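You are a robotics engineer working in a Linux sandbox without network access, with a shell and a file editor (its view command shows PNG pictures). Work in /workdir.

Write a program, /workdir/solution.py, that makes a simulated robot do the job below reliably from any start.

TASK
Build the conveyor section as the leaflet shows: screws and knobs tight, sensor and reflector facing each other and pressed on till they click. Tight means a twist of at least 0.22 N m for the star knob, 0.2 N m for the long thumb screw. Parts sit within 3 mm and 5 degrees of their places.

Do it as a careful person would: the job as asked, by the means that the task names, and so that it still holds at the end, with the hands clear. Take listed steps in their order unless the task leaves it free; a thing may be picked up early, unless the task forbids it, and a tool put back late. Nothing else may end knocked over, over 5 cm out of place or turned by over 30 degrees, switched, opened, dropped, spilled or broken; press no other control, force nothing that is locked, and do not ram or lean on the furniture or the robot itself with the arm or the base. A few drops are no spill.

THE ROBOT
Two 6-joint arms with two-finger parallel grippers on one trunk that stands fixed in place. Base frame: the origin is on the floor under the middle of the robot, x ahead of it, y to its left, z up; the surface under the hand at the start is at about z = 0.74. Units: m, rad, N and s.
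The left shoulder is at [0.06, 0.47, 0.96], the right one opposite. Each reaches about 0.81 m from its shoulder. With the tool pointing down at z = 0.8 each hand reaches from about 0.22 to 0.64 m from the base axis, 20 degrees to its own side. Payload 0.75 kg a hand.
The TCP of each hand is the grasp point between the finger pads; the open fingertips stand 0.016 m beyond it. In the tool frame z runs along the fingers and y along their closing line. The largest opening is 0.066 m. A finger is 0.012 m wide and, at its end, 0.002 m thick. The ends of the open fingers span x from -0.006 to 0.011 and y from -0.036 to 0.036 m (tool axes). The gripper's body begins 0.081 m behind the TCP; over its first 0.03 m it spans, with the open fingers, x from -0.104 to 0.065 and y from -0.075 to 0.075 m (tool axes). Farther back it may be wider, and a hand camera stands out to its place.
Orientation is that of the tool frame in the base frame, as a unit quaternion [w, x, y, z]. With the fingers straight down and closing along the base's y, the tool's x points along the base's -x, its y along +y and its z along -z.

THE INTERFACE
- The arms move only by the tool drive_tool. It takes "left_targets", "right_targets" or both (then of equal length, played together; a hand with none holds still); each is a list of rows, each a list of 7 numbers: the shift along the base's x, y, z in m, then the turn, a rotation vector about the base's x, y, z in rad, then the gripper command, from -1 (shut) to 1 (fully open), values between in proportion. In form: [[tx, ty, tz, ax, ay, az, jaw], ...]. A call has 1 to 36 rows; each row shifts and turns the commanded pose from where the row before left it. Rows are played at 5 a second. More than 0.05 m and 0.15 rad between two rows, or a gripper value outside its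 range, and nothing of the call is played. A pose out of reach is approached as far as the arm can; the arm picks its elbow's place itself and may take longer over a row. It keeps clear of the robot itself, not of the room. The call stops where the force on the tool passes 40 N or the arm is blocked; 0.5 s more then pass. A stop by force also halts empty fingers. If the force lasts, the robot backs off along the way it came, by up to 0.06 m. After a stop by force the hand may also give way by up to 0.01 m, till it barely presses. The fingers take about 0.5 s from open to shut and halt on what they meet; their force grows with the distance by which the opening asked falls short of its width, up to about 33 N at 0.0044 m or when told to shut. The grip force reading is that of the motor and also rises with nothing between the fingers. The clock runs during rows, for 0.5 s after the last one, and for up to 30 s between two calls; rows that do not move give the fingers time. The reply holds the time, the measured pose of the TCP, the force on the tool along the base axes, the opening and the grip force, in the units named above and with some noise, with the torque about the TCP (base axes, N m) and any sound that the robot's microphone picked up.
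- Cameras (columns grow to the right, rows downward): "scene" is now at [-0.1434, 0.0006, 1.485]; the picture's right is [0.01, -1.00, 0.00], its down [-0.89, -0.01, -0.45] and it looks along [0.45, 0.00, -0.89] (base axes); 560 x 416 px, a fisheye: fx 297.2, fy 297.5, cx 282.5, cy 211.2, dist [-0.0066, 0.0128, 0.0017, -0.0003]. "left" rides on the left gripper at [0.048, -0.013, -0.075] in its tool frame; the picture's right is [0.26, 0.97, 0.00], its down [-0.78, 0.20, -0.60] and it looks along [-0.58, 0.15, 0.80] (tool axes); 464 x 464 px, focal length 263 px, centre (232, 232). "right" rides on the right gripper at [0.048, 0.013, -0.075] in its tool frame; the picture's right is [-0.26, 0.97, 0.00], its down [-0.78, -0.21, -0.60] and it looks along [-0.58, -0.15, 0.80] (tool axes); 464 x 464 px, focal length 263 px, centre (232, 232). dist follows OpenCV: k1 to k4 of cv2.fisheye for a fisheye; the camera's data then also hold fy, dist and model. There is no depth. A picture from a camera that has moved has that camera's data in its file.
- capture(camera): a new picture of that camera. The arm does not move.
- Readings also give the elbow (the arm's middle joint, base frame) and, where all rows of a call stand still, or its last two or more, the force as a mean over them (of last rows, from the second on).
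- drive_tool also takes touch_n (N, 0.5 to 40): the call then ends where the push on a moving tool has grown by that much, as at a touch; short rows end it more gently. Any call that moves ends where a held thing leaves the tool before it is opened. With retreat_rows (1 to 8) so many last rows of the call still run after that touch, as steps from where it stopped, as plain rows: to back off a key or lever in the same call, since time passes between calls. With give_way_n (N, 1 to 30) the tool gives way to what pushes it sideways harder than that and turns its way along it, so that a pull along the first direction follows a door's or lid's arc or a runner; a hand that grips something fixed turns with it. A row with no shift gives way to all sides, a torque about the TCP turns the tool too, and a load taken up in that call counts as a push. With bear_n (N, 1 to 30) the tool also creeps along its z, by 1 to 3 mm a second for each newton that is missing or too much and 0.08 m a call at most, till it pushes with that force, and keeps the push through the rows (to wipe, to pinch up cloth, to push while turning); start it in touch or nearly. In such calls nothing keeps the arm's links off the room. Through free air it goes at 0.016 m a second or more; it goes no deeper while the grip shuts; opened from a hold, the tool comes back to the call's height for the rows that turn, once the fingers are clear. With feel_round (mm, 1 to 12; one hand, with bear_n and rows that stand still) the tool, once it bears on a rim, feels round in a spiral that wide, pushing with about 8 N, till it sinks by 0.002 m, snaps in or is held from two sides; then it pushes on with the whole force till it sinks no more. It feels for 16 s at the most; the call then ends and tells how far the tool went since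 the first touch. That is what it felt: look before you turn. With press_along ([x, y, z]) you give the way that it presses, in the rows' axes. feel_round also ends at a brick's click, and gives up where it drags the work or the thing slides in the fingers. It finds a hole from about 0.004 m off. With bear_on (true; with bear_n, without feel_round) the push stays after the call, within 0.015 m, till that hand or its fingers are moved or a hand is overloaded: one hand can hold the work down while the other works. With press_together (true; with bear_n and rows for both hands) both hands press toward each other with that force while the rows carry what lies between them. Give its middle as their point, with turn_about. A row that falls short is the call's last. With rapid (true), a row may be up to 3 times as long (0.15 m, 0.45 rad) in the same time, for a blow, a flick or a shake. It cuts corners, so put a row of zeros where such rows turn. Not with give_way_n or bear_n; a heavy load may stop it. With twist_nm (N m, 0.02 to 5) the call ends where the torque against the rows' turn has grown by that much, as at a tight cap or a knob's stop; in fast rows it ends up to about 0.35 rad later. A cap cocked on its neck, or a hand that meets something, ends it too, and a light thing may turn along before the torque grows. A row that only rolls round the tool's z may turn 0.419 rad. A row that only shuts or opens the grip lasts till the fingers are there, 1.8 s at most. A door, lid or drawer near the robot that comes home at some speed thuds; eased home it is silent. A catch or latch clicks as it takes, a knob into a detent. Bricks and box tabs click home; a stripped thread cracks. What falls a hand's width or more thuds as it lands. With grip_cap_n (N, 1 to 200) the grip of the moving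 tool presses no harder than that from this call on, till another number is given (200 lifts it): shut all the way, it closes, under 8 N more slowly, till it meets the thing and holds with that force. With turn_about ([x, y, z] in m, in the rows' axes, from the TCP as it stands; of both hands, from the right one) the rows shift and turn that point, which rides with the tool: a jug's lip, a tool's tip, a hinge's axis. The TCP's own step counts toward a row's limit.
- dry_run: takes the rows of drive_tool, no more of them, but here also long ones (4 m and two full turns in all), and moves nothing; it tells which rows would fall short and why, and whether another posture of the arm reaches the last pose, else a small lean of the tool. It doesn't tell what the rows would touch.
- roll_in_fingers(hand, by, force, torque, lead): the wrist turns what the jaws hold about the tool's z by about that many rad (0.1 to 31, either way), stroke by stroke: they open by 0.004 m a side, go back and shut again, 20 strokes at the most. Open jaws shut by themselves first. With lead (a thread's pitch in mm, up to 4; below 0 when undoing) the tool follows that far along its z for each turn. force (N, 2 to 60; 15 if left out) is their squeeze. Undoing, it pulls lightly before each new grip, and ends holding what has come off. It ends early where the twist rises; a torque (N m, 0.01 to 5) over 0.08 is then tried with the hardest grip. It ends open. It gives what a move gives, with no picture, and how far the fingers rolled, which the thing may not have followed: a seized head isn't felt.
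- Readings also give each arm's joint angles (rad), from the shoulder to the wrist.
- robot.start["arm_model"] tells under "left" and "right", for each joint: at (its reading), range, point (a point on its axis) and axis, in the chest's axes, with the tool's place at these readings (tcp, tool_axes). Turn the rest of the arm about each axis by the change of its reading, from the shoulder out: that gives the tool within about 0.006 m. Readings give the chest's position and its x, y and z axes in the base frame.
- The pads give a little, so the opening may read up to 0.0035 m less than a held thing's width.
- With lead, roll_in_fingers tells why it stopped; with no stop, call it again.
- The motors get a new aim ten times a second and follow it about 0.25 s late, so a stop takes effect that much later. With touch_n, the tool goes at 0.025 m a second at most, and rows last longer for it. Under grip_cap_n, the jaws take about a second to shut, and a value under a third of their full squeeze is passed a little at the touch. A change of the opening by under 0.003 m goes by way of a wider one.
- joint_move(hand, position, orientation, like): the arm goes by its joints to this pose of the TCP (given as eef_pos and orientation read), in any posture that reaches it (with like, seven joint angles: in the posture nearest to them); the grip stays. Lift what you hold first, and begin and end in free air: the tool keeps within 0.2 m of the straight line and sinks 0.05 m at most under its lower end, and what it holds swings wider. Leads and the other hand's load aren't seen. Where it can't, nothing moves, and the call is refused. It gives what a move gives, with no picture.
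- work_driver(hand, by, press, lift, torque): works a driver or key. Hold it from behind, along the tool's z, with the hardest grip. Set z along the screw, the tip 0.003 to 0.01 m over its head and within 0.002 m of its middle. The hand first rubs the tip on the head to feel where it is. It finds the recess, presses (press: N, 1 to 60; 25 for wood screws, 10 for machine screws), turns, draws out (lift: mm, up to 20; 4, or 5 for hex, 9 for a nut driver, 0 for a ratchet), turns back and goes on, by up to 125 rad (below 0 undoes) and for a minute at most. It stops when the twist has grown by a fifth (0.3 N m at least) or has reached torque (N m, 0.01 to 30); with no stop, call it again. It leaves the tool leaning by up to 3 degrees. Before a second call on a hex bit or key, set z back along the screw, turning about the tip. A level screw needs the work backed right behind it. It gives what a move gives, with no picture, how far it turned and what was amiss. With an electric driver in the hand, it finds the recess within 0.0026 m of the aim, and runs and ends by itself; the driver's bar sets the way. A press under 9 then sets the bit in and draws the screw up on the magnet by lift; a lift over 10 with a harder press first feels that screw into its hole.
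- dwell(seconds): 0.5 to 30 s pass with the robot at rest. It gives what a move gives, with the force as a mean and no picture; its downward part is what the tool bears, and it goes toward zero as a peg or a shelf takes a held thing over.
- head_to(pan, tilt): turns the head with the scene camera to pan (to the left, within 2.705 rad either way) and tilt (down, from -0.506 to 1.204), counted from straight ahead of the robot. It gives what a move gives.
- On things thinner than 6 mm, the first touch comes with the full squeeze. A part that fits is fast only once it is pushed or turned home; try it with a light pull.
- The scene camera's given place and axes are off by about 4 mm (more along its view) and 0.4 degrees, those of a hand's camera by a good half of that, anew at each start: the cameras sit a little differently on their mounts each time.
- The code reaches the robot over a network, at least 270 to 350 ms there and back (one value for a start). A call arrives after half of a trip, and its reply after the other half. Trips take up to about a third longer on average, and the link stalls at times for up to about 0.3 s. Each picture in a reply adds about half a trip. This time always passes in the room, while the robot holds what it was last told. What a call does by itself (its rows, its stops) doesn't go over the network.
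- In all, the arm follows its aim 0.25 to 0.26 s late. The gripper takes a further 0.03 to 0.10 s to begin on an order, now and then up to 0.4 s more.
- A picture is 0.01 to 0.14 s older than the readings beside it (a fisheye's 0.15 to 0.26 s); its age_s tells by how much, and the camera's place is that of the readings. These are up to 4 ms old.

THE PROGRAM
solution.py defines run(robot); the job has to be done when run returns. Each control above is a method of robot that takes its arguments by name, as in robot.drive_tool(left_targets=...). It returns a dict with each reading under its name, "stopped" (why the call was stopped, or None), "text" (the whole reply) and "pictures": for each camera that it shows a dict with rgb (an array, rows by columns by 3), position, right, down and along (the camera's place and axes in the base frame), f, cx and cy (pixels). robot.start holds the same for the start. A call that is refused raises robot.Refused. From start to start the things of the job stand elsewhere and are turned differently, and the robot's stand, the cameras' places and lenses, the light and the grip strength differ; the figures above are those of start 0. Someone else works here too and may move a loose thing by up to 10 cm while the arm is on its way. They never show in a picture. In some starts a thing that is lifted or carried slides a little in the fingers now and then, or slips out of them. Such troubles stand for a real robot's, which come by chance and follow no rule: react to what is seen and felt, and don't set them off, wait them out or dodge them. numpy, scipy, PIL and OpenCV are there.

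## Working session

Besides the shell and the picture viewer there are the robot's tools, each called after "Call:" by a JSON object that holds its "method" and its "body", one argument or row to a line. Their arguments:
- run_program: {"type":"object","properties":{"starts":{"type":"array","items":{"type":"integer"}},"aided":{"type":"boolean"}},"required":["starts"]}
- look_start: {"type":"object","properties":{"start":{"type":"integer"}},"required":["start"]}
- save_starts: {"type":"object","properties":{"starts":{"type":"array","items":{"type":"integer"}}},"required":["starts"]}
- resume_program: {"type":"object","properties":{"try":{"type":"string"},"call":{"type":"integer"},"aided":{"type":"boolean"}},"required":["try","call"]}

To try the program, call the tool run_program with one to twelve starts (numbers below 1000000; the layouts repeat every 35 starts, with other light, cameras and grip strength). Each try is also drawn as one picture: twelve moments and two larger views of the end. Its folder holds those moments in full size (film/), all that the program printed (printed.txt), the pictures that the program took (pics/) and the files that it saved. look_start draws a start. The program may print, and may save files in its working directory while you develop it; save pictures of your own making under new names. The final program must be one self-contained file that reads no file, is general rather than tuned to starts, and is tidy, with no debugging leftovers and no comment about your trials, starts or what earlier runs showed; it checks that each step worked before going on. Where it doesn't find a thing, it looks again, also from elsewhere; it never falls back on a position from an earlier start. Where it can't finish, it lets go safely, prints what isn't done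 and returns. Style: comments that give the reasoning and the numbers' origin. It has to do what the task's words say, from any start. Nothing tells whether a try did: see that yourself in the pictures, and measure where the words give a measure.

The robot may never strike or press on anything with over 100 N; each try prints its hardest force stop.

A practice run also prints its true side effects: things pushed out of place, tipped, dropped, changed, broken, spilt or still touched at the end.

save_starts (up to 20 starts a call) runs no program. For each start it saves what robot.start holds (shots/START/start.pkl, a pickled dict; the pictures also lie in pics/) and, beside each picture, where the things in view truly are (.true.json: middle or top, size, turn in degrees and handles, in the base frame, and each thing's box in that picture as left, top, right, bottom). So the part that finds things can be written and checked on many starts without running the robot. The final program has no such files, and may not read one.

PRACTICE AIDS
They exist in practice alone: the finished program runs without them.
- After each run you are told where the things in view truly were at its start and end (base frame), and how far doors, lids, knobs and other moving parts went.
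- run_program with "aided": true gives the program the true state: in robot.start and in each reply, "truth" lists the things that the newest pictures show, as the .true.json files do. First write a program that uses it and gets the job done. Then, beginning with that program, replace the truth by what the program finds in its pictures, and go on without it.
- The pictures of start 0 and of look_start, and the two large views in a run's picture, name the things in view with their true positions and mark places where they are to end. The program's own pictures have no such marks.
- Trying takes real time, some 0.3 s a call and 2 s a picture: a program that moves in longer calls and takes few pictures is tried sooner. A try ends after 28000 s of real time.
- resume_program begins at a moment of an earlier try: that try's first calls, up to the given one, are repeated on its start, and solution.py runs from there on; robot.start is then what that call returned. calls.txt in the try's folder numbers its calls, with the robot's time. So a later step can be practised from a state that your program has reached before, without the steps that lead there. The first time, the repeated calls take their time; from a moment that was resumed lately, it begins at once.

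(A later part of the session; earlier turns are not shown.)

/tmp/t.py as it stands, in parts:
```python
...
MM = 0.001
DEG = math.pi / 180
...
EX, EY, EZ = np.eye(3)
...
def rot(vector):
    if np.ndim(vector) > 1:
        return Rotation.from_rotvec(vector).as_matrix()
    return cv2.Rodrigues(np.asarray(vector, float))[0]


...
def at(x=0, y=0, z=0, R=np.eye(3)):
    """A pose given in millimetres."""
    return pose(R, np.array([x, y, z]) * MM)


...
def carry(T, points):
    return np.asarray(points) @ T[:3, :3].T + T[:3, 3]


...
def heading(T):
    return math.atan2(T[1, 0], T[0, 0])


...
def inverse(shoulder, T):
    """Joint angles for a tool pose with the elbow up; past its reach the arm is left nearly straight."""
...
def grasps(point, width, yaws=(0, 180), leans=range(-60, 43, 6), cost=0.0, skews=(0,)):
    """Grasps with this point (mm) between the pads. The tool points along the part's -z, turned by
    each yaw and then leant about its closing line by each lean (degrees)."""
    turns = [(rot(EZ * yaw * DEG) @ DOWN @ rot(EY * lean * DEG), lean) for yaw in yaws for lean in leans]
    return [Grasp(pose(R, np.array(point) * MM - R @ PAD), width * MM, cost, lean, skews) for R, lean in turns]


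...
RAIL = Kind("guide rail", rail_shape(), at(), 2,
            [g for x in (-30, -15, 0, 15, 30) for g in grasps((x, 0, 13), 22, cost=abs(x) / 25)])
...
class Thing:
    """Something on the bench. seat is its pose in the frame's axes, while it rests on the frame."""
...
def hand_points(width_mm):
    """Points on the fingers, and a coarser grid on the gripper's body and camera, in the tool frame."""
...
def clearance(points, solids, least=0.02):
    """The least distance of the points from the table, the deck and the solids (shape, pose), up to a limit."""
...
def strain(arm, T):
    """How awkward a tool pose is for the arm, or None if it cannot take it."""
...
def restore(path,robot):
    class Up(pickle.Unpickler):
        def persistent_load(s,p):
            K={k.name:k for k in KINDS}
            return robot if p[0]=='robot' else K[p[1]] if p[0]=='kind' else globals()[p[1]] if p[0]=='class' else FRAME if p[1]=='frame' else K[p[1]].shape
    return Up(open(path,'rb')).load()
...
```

Call:
{"method": "resume_program", "body": {
  "try": "033_start1033",
  "call": 669
}}

```text
start 1033: the program ran to its end; ended at 1519 s after 37 calls; force stops 0; side effects: none; picture: runs/034_start1033/film.png
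truly, at the start (base frame, m): conveyor frame middle [0.533, 0.141, 0.785], turned -96.0 degrees; short steel roller middle [0.313, 0.466, 0.762], turned -89.0 degrees; short steel roller middle [0.363, 0.467, 0.762], turned -89.0 degrees; short steel roller middle [0.413, 0.467, 0.762], turned -89.0 degrees; short steel roller middle [0.463, 0.468, 0.762], turned -89.0 degrees; short steel roller middle [0.513, 0.468, 0.762], turned -89.0 degrees; short steel roller middle [0.726, 0.44, 0.754], turned -83.0 degrees; guide rail middle [0.291, 0.147, 0.751], turned -88.0 degrees; guide rail middle [0.368, 0.154, 0.751], turned -96.0 degrees; end stop middle [0.544, -0.132, 0.762], turned 27.0 degrees; star knob middle [0.454, -0.092, 0.752], turned -64.0 degrees; star knob middle [0.423, -0.36, 0.752], turned 161.0 degrees; long thumb screw middle [0.314, -0.082, 0.75], turned -48.0 degrees; long thumb screw middle [0.651, -0.26, 0.749], turned 4.0 degrees; light sensor middle [0.348, -0.387, 0.76], turned -127.0 degrees; reflector middle [0.306, -0.279, 0.76], turned -75.0 degrees
truly, at the end (base frame, m): conveyor frame middle [0.405, 0.203, 0.785], turned -92.0 degrees; short steel roller middle [0.405, 0.2, 0.786], turned -2.0 degrees; short steel roller middle [0.409, 0.301, 0.786], turned -2.0 degrees; short steel roller middle [0.412, 0.35, 0.786], turned 178.0 degrees; short steel roller middle [0.407, 0.25, 0.786], turned -2.0 degrees; short steel roller middle [0.404, 0.151, 0.786], turned -2.0 degrees; short steel roller middle [0.402, 0.1, 0.786], turned -2.0 degrees; guide rail middle [0.483, 0.223, 0.807], turned -92.0 degrees; guide rail middle [0.439, 0.632, 0.751], turned 0.0 degrees; end stop middle [0.4, 0.053, 0.804], turned -93.0 degrees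; star knob middle [0.454, -0.092, 0.752], turned -64.0 degrees; star knob middle [0.423, -0.36, 0.752], turned 161.0 degrees; long thumb screw middle [0.363, 0.047, 0.809], turned 109.0 degrees; long thumb screw middle [0.435, 0.045, 0.809], turned 108.0 degrees; light sensor middle [0.348, -0.387, 0.76], turned -127.0 degrees; reflector middle [0.306, -0.279, 0.76], turned -75.0 degrees
While fitting the near rail: the guide rail lies on its side, and there is no room to tip it over.
While fitting the near rail: the guide rail lies on its side, and there is no room to tip it over.
While fitting the near rail: the guide rail lies on its side, and there is no room to tip it over.
While fitting the near rail: the guide rail lies on its side, and there is no room to tip it over.
While fitting the near rail: the guide rail lies on its side, and there is no room to tip it over.
While fitting the near rail: the guide rail lies on its side, and there is no room to tip it over.
Not done: near rail, far star knob, near star knob, reflector, light sensor.
```

```bash
cd /workdir; cat > /tmp/x.py <<'E'
class R: 
    Refused=Exception
Thing.caught=Thing.tight=False
job=restore('/workdir/runs/033_start1033/ck669.pkl',R())
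rail=[t for t in job.things if t.kind is RAIL and t.seat is None][0]; arm=job.arms[0]
print(rail.T[:3,3],heading(rail.T)/DEG)
for th in (49,50,51):
  for up in (2,4,6):
    for m in (-1,1):
        T=rail.T@at(0,11*m,up,rot(EX*-th*m*DEG))@at(0,-11*m)
        for g in RAIL.grasps[:2]:
            tool=T@g.tool
            f,b=(clearance(carry(tool,p),[],0.03)/MM for p in hand_points(34))
            print(th,up,m,'fingers %.1f body %.1f'%(f,b),strain(arm,tool),(inverse(arm.shoulder,tool)).round(2))
E
cat src/p*.py dev/dbg.py /tmp/x.py > /tmp/t.py; python3 /tmp/t.py | tail -26
```

```text
49 6 1 fingers 5.3 body 25.9 2.3223709340789105 [-0.03  0.63  2.05  1.18  0.96  2.16]
49 6 1 fingers 5.3 body 25.9 2.090134897503766 [-0.03  0.64  2.02  1.17  0.96 -0.97]
50 2 -1 fingers 1.1 body 19.8 2.400508388058607 [ 0.75  0.91  1.41 -0.59  1.52 -2.14]
50 2 -1 fingers 1.1 body 19.8 2.177004701220039 [ 0.74  0.92  1.39 -0.6   1.53  0.99]
50 2 1 fingers 1.1 body 19.8 2.3992120131766046 [-0.03  0.65  2.04  1.19  0.97  2.13]
50 2 1 fingers 1.1 body 19.8 2.177037706765789 [-0.03  0.66  2.02  1.18  0.97 -0.99]
50 4 -1 fingers 3.1 body 21.8 2.4009903121429708 [ 0.75  0.9   1.41 -0.59  1.52 -2.14]
50 4 -1 fingers 3.1 body 21.8 2.1767823319383606 [ 0.74  0.91  1.39 -0.6   1.53  0.99]
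50 4 1 fingers 3.1 body 21.8 2.4006006390131343 [-0.03  0.64  2.04  1.19  0.97  2.14]
50 4 1 fingers 3.1 body 21.8 2.176408567968325 [-0.03  0.65  2.02  1.18  0.98 -0.99]
50 6 -1 fingers 5.1 body 23.8 2.4014767254975786 [ 0.75  0.9   1.41 -0.59  1.52 -2.14]
50 6 -1 fingers 5.1 body 23.8 2.17655844155162 [ 0.74  0.91  1.39 -0.6   1.53  0.99]
50 6 1 fingers 5.1 body 23.8 2.401999364600779 [-0.03  0.64  2.04  1.19  0.97  2.14]
50 6 1 fingers 5.1 body 23.8 2.1757796502830793 [-0.03  0.64  2.02  1.18  0.98 -0.98]
51 2 -1 fingers 1.0 body 17.7 2.485406585824965 [ 0.76  0.92  1.4  -0.6   1.53 -2.13]
51 2 -1 fingers 1.0 body 17.7 2.2627155128921888 [ 0.75  0.93  1.37 -0.61  1.54  0.99]
51 2 1 fingers 1.0 body 17.7 2.480767467057573 [-0.04  0.66  2.04  1.2   0.98  2.12]
51 2 1 fingers 1.0 body 17.7 2.264337573839322 [-0.04  0.67  2.01  1.19  0.99 -1.01]
51 4 -1 fingers 3.0 body 19.7 2.4858837906045457 [ 0.76  0.91  1.4  -0.6   1.54 -2.14]
51 4 -1 fingers 3.0 body 19.7 2.262494645336476 [ 0.75  0.93  1.38 -0.61  1.55  0.99]
51 4 1 fingers 3.0 body 19.7 2.4821225237949327 [-0.04  0.65  2.04  1.2   0.99  2.12]
51 4 1 fingers 3.0 body 19.7 2.263709868639745 [-0.04  0.66  2.02  1.19  0.99 -1.  ]
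51 6 -1 fingers 5.0 body 21.7 2.486365604722124 [ 0.76  0.91  1.4  -0.6   1.54 -2.14]
51 6 -1 fingers 5.0 body 21.7 2.2622721835185504 [ 0.75  0.92  1.38 -0.61  1.55  0.99]
51 6 1 fingers 5.0 body 21.7 2.4834878222432004 [-0.04  0.64  2.04  1.2   0.99  2.13]
51 6 1 fingers 5.0 body 21.7 2.2630820911432403 [-0.04  0.65  2.02  1.19  0.99 -1.  ]
```

```bash
cd /workdir && wc -l src/*.py && cat mk.sh && cat dev/modes.py && cat dev/resume.py && ls runs | tail -20
```

```text
   141 src/p1_math.py
   342 src/p2_vision.py
   223 src/p3_parts.py
   241 src/p4_overview.py
   359 src/p5_robot.py
   329 src/p6_bench.py
   317 src/p7_hands.py
   557 src/p8_job.py
  2509 total
#!/bin/bash
# mk.sh out extra...
out=$1; shift
cat /workdir/src/p*.py /workdir/dev/dbg.py "$@" > $out
START=int(os.getcwd().rpartition('start')[2]) if 'start' in os.getcwd() else -1
exec(MODES)
_lp=leaflet_places
def leaflet_places(far): return [p for p in _lp(far) if p.kind not in SKIP]
_ck=checkpoint
def checkpoint(job,tag=''):
    _ck(job,tag)
    if job.rig.last['t']>TMAX: raise SystemExit
_run=run
def run(robot):
    try: _run(robot)
    except SystemExit: print('time is up')
_ck2=checkpoint
def checkpoint(job,tag=''):
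    _ck2(job,tag)
    if globals().get('LAST') and LAST in tag: raise SystemExit
exec(MODES)
Thing.caught=Thing.tight=False
def run(robot):
    path=CK; n=int(path.rpartition('ck')[2][:-4])
    job=restore(path,Counted(robot,n))
    for name,t in job.fitted.items():
        if name in getattr(job,'tight',()): t.caught=t.tight=True
    try: job.work()
    except SystemExit: print('stopped')
032_start1022
032_start1024
032_start1026
032_start1027
032_start1028
032_start1029
032_start1030
033_start1031
033_start1032
033_start1033
033_start1034
033_start1036
033_start1037
033_start1038
033_start1039
033_start1040
033_start1041
033_start1042
033_start1043
034_start1033
```

```bash
cd /workdir && cat src/p7_hands.py
```

```text
# ---------------------------------------------------------------- picking and placing

# approach: the tool's pose in the frame of the part as it lies; opening: of the fingers as they come down.
Way = namedtuple("Way", "cost approach opening")
Plan = namedtuple("Plan", "cost arm grasp approach opening")
Origin = namedtuple("Origin", "tool part on_frame")


def strain(arm, T):
    """How awkward a tool pose is for the arm, or None if it cannot take it."""
    reach = arm.stretch(T)
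    if not 0.22 < reach < 0.598:
        return None
    q = inverse(arm.shoulder, T)
    if (np.minimum(q - JOINT_LOW, JOINT_HIGH - q) < (0.15, 0.04, 0.15, 0.15, 0.15, 0.15)).any() or abs(q[3]) > 1.9 or q[4] < 0.25:
        return None
    return ((angle_between(T[:3, 2], -EZ) / 0.6) ** 2 + (max(reach - 0.57, 0) / 0.025) ** 2 + (q[5] / 4) ** 2
            + (max(q[1] - 1.07, 0) / 0.08) ** 2)


def easiest(arm, options, solids, limit=np.inf):
    """Of options (tool pose, opening, cost) the easiest that the hand can come down to, as (cost, index), or None."""
    ranked = []
    for k, (T, _, extra) in enumerate(options):
        low = strain(arm, T) if extra + (angle_between(T[:3, 2], -EZ) / 0.6) ** 2 < limit else None
        high = None if low is None else strain(arm, raised(T, 0.035))
        if high is not None:
            ranked.append((max(low, high) + extra, k))
    best = None
    for cost, k in sorted(ranked):
        if cost < limit:
            T, opening, _ = options[k]
            worst = cramp(T, opening, solids)
            if cost + worst < limit:
                worst = max([worst] + [cramp(raised(T, up), opening, solids) for up in (0.012, 0.025, 0.04)])
            if cost + worst < limit:
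                limit, best = cost + worst, (cost + worst, k)
    return best


def tip_height(T, opening):
    """How high the lower fingertip is over the table."""
    return carry(T, [(x, m * (opening / 2 + MM), 0.016) for x in (-0.002, 0.008) for m in (-1, 1)])[:, 2].min() - TABLE


def approaches(kind, T, grasp):
    """The ways to come at a lying part for a grasp, as options for easiest(). Far out, or beside something,
    the hand may have to come askew; the closing fingers then swivel the part on the table."""
    if kind is ROLLER:
        T = righted(kind, T)
    axis, rolls = {ROLLER: (EX, range(-36, 37, 6)), SCREW: (EZ, range(-36, 37, 6)), RAIL: (EX, range(-24, 25, 12)),
                   STOP: (EY, range(-24, 25, 12)), KNOB: (EZ, range(0, 360, 12))}.get(kind, (EZ, [0]))
    if kind is SCREW and abs(T[2, 2]) > 0.7:  # it stands
        rolls = range(0, 360, 12)
    pads, options = carry(T @ grasp.tool, PAD), []
    for roll, skew in product(rolls, grasp.skews):
        tool = T @ pose(rot(axis * roll * DEG)) @ grasp.tool
        if kind in (RAIL, STOP):
            tool = shifted(tool, pads - carry(tool, PAD))
        tool = swivelled(tool, carry(tool, PAD), EZ * skew * DEG)
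        for spare in (SPARE, 0.007):
            opening = min(grasp.width + spare + abs(skew) * 0.55 * MM, OPEN)
            # A shallower grip keeps the tips off the table.
            lift = np.clip(0.003 - tip_height(tool, opening), 0, 0.008 if kind is ROLLER else 0.003)
            cost = (abs(skew) + abs(roll) * (kind in (RAIL, STOP))) / 10 + 0.7 * (spare < SPARE) + 200 * lift
            options.append((raised(tool, lift), opening, cost))
    return options


def placings(kind, goal, tool, width):
    """The ways to put a part down at a goal, with the tool at this pose in the part's frame, as options for easiest()."""
    options = []
    for G in kind.alike(goal):
        fingers, cost = (G @ tool)[:3, 2], 0.0
        if goal[2, 3] > TABLE + 0.03 and kind in (SENSOR, REFLECTOR):  # a leaning hand cocks them on their pins
            cost = (angle_between(fingers, -EZ) / (12 * DEG)) ** 2
        if goal[2, 3] > TABLE + 0.03 and kind is SCREW:  # from the rollers' side the stop's wall hides the tip
            cost = 4 * max(unit(fingers[:2]) @ goal[:2, 0] - 0.3, 0)
        options.append((G @ tool, width + SPARE, cost))
    return options


class Station:
    """A pose at which a part is to be taken up or put down, and the easiest ways for the hands to be there."""

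    def __init__(self, kind, T, solids, taking):
        self.kind, self.T, self.taking, self.known = kind, T, taking, {}
        self.solids = solids + [(kind.shape, T)] * taking

    def way(self, arm, grasp, limit):
        tried, way = self.known.get((arm, id(grasp)), (0, None))
        if way is None and limit > tried and norm(self.T[:2, 3] - arm.shoulder[:2]) < 0.82:
            options = approaches(self.kind, self.T, grasp) if self.taking else placings(self.kind, self.T, grasp.tool, grasp.width)
            if choice := easiest(arm, options, self.solids, limit):
                way = Way(choice[0], inv(self.T) @ options[choice[1]][0], options[choice[1]][1])
            self.known[arm, id(grasp)] = limit, way
        return way if way and way.cost < limit else None


class Hands(Bench):
    """The picking up, carrying and setting down of parts."""

    def station(self, thing, T=None, taking=False):
        """Where a part now lies, to take it from, or else the given pose."""
        solids = self.solids(thing)
        return Station(thing.kind, thing.T if T is None else T, solids, taking or T is None)

    def plan(self, start, goal, upright=False, limit=20.0):
        """The easiest way to take a part from one station to another in one grip, or None."""
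        best = None
        ends = sorted((start, goal), key=lambda s: -len(s.known))  # what is known already is asked first
        for arm, grasp in product(self.arms, start.kind.grasps):
            if (upright and grasp.lean) or max(norm(s.T[:2, 3] - arm.shoulder[:2]) for s in ends) > 0.82:
                continue
            one = ends[0].way(arm, grasp, limit - grasp.cost)
            other = one and ends[1].way(arm, grasp, limit - grasp.cost - one.cost)
            if other:
                limit = one.cost + other.cost + grasp.cost
                best = Plan(limit, arm, grasp, *(one if ends[0] is start else other)[1:])
        return best

    def pick(self, thing, plan):
        arm, grasp = plan.arm, plan.grasp
        self.use(arm)
        arm.set_jaws(plan.opening)
        top = carry(thing.T, thing.shape.skin)[:, 2].max()
        rise = top + 0.008 - carry(thing.T @ plan.approach, hand_points(round(plan.opening / MM))[0])[:, 2].min()
        self.go(arm, raised(thing.T @ plan.approach, rise))
        if not self.locate(self.look(arm, thing), thing, 0.003, [0]):
            self.lose(thing)
        goal = thing.T @ plan.approach
        arm.settle(raised(goal, rise))
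        if arm.move(goal, speed=0.05):
            raise Trouble(f"the fingers met something on the way down to the {thing.name}")
        arm.settle(goal, 1.5 * MM, 1)
        # A shallow grip would squeeze a roller out. Half closed, the fingers of a tilted hand have room to go deeper.
        sink = min(gap(goal @ pose(p=PAD), thing.T @ grasp.tool @ pose(p=PAD))[2], tip_height(goal, grasp.width))
        if sink > 0.003:
            arm.grip(grasp.width + 0.004)
            goal = raised(goal, -sink)
            arm.move(goal, free=False)
            say("  sink %.1f" % (sink / MM), mmdeg(gap(arm.tool(), goal)))
        held = inv(arm.tool()) @ goal @ inv(grasp.tool)
        # The closing pads square the part and centre it between them, but do not shift it along them.
        point = carry(grasp.tool, PAD) * ((0, 0, 1) if thing.kind in (KNOB, SCREW) else 1)
        held = shifted(held, carry(inv(arm.tool()) @ thing.T, point) * (1, 0, 1) - carry(held, point))
        reading = arm.grip(0)
        say("  grip %.1f of %.1f" % (reading / MM, grasp.width / MM), mmdeg(gap(arm.tool(), goal)))
        if not -0.0035 < reading - grasp.width < 0.0035:  # the pads give that much
            raise Trouble(f"the grip on the {thing.name} closed to {reading / MM:.0f} mm")
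        arm.thing, arm.held, arm.gripped, arm.grip_width = thing, held, held, reading
        arm.origin = Origin(arm.tool(), thing.T, thing.seat is not None)
        thing.seat, thing.doubtful = None, False
        arm.move(raised(arm.tool(), 0.02), speed=0.05)
        self.see_held(arm)

    def see_held(self, arm, margin=0.11):
        """Measures how a part sits in the fingers. It stays centred between the pads, but can slide and swing.
        That it has done so is believed if the fit is better by the margin."""
        thing = arm.thing
        view = self.look(arm, thing)
        if not arm.holds():
            raise Trouble(f"the {thing.name} slipped out of the fingers")
        axes, pads, expected = view.tool[:3, :3], carry(view.tool, PAD), view.tool @ arm.gripped
        lever = np.eye(6)
        lever[:3, 3:] = -np.cross(np.eye(3), expected[:3, 3] - pads).T
        tight, loose = (lever.T @ spread(shift, turn, axes) @ lever for shift, turn in
                        (((1, 0.5, 0.4), (0.3, 0.5, 1)), ((4, 0.5, 4), (0.3, 8, 1))))
        found = max((fit(view, thing.shape, T, tight, reaches=(10, 7, 5, 3, 2, 1.5, 1.5))
                     for T in spins(expected, EZ, thing.kind.lobes)), key=lambda f: f.score)
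        if thing.kind is KNOB and found.count:  # it is gripped at any turn of its lobes
            arm.gripped = arm.gripped @ pose(rot(EZ * heading(inv(expected) @ found.T)))
        steps = np.arange(-10, 10.1, 1.25) * MM
        slides = np.array([axes @ (x, 0, z) for x in steps for z in steps])
        swings = [swivelled(found.T, pads, axes[:, 1] * swing * DEG) for swing in np.arange(-18, 18.1, 1.5)]

        def worth(f):  # a swing that shows a face edge-on makes several edges match one, so it has to earn its size
            return f.score - 0.01 * abs(gap(f.T, expected)[3:] @ axes[:, 1]) / DEG

        slid = max((fit(view, thing.shape, T, loose, reaches=(4, 3, 2, 1.5, 1.5))
                    for T in best_slides([view], thing.shape, swings, slides, 4) + [found.T]), key=worth)
        thing.T = expected
        say("   slid? %.2f %.2f" % (found.score, slid.score), slid.count, slid.count and mmdeg(gap(inv(view.tool) @ slid.T, arm.gripped)))
        if worth(slid) > found.score + margin and slid.count > 0.7 * found.count:
            found, arm.gripped = slid, inv(view.tool) @ slid.T
        self.rig.note("held " + thing.name, view, found, thing)
        if found.score > 0.4 * arm.keenness:
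            thing.T = found.T
        arm.held = inv(view.tool) @ thing.T
        if thing.kind is KNOB:  # the hand is not to follow the turn of its lobes
            arm.held = arm.held @ pose(rot(EZ * -heading(KNOB.grasps[0].tool @ arm.held)))
        view.screens = view.screens + [(thing.shape, thing.T)]
        return view

    def best_goal(self, arm, goal):
        """Of the poses that come to the same as the goal, the one that is easiest for the held part."""
        options = placings(arm.thing.kind, goal, inv(arm.held), arm.grip_width)
        choice = easiest(arm, options, self.solids(arm.thing)) or easiest(arm, options, [])
        if not choice:
            raise Trouble(f"the {arm.thing.name} cannot be brought there as it now sits in the fingers")
        return options[choice[1]][0] @ arm.held

    def let_go(self, arm, back=0.04 * EZ):
        """Takes the load off the arm first, or it would spring as the fingers open."""
        arm.reset_aim()
        arm.grip(arm.grip_width + SPARE)
        arm.thing = None
        arm.move(shifted(arm.tool(), back), speed=0.06, free=False)
        arm.reset_aim()

    def set_down(self, arm, tool, goal, on_frame):
        """Lowers the held part, with the tool at about this pose, till it rests as it would at its goal."""
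        thing = arm.thing
        self.go(arm, raised(tool, 0.015))
        self.see_held(arm)
        bottom, lowest = (carry(T, thing.shape.skin)[:, 2].min() for T in (goal, tool @ arm.held))
        tool = shifted(tool, np.r_[(carry(goal, thing.shape.middle) - carry(tool @ arm.held, thing.shape.middle))[:2], bottom - lowest])
        arm.settle(raised(tool, 0.006), 1.2 * MM, 2)
        arm.move(raised(tool, -0.004), speed=0.03, free=False)
        say("  set down", mmdeg(gap(arm.tool() @ arm.held, goal)))
        thing.T = righted(thing.kind, shifted(goal, gap(arm.tool(), tool)[:3] * (1, 1, 0)))
        thing.seat = inv(self.rig.frame) @ thing.T if on_frame else None
        self.let_go(arm, 0.04 * (-tool[:3, 2] if thing.kind is RAIL else EZ))  # a tilted rail leans on one finger

    def shift(self, thing, places, onward=None, limit=20.0):
        """Moves a part to one of the first of these places (cost, pose): the one that it is easiest to take it to and,
        if onward is given, to take it on from with a plan that costs less than the limit. Tells whether there was one."""
        start, tried, best = self.station(thing), [], (np.inf, None, None)
        for _, T in sorted(places, key=lambda p: p[0]):
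            if len(tried) == 100 or 0.2 * len(tried) + 1 > best[0]:
                break
            if all(norm(gap(T, other) * (1, 1, 1, 0.08, 0.08, 0.08)) > 0.03 for other in tried):
                tried.append(T)
                left = min(best[0] - 0.2 * len(tried), 20)
                plan = self.plan(start, self.station(thing, T), limit=left)
                then = plan and (onward(self.station(thing, T, taking=True), min(limit, left - plan.cost)) if onward else plan._replace(cost=0))
                if then:
                    best = (plan.cost + then.cost + 0.2 * len(tried), plan, T)
        _, plan, T = best
        if plan:
            say("shift", thing.name, T[:3, 3], "%.0f" % (heading(T) / DEG), plan.arm.side, "%.2f" % plan.cost, len(tried))
            self.pick(thing, plan)
            goal = self.best_goal(plan.arm, T)
            self.set_down(plan.arm, goal @ inv(plan.arm.held), goal, on_frame=T[2, 3] > TABLE + 0.03)
        return plan is not None

    def tip_over(self, rail):
        """A rail that has fallen on its side is put down on an edge, 6 degrees past its balance, and tips on."""
        places = [(cost + norm(T[:2, 3] - rail.centre[:2]), T @ at(0, 11 * m, 2, rot(EX * -51 * m * DEG)) @ at(0, -11 * m))
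                  for cost, T in self.free_places(rail, swept([self.rig.frame], 0.02)) for m in (-1, 1)]
        if not self.shift(rail, places):
            raise Trouble("the guide rail lies on its side, and there is no room to tip it over")
        rail.T = RAIL.lying(*rail.centre[:2], heading(rail.T))

    def fetch(self, thing, seat, upright=False):
        """Gets a part into a hand that can bring it to its seat, if need be by way of places in between."""
        arm = plan = None
        for hop in range(3):
            view = self.inspect(thing, arm)
            # Holes that are there score over 0.5, and a plain face scores nothing.
            if thing.kind is RAIL and fit(view, rail_shape(holes_only=True), thing.T, spread(0.7, 0.2), reaches=(2, 1.5)).score < 0.2:
                self.tip_over(thing)
                continue
            goal = self.station(thing, self.rig.frame @ seat)
            plan = self.plan(self.station(thing), goal, upright)
            if plan and (plan.cost < 6 or hop):
                break
            places = [(0, self.rig.frame @ rail.seat @ at(x, 0, 22)) for rail in self.things for x in (-128, -55, 55, 128)
                      if thing.kind is KNOB and rail.kind is RAIL and rail.seat is not None]
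            places += self.free_places(thing, swept([self.rig.frame], 0.02))
            giver, taker = (self.nearest_arm(point) for point in (thing.centre, goal.T[:3, 3]))
            shared = [(cost + max(norm(T[:2, 3] - giver.shoulder[:2]), norm(T[:2, 3] - taker.shoulder[:2]) + 0.08 * upright, 0.42)
                       + 0.1 * norm(T[:2, 3] - goal.T[:2, 3]) + 9 * (upright and norm(T[:2, 3] - taker.shoulder[:2]) > 0.59), T)
                      for cost, T in places]
            easy = [(cost + abs(norm(T[:2, 3] - giver.shoulder[:2]) - 0.42), T) for cost, T in places]
            if self.shift(thing, shared, lambda start, limit: self.plan(start, goal, upright, limit), plan.cost - 1.5 if plan else 12):
                arm = taker
            elif plan or not self.shift(thing, easy):
                break
        if plan is None:
            raise Trouble(f"neither hand can bring the {thing.name} to its place")
        say("plan", thing.name, plan.arm.side, "%.2f" % plan.cost, plan.grasp.lean, "%.0f" % (plan.opening / MM))
        self.pick(thing, plan)
        return plan.arm

    def recover(self):
        """After a trouble: puts back what is still held, and gets the hand open and clear."""
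        arm = self.busy
        if arm is None:
            return
        thing = arm.thing
        arm.reset_aim()
        if arm.holds() and arm.tug():
            arm.move(raised(arm.tool(), 0.032), speed=0.06, free=False)
            arm.reset_aim()
            return self.set_down(arm, *arm.origin)
        fell, arm.thing = carry(arm.tool(), PAD), None
        arm.grip_width = max(arm.width(), arm.grip_width)
        self.let_go(arm)
        if thing:
            self.seek_near(thing, fell)


def righted(kind, T):
    """The same pose of a round or square part, turned about its axis to the way it is taken to lie."""
    axis, step = {ROLLER: (EX, 2), SCREW: (EZ, 2), RAIL: (EX, 90)}.get(kind, (EZ, 360))
    middle = pose(p=kind.shape.middle * (kind is RAIL))
    return max(spins(T @ middle, axis, range(0, 360, step)), key=lambda S: S[2, :3] @ kind.rest[2, :3]) @ inv(middle)


def swept(poses, margin):
    """The cells that the frame covers at any of these poses."""
    cells = np.zeros(GRID.shape[:2], bool)
    for T in poses:
        cells |= (np.abs((GRID - T[:2, 3]) @ T[:2, :2]) < FRAME.bounds[1][:2] + margin).all(2)
    return cells
```

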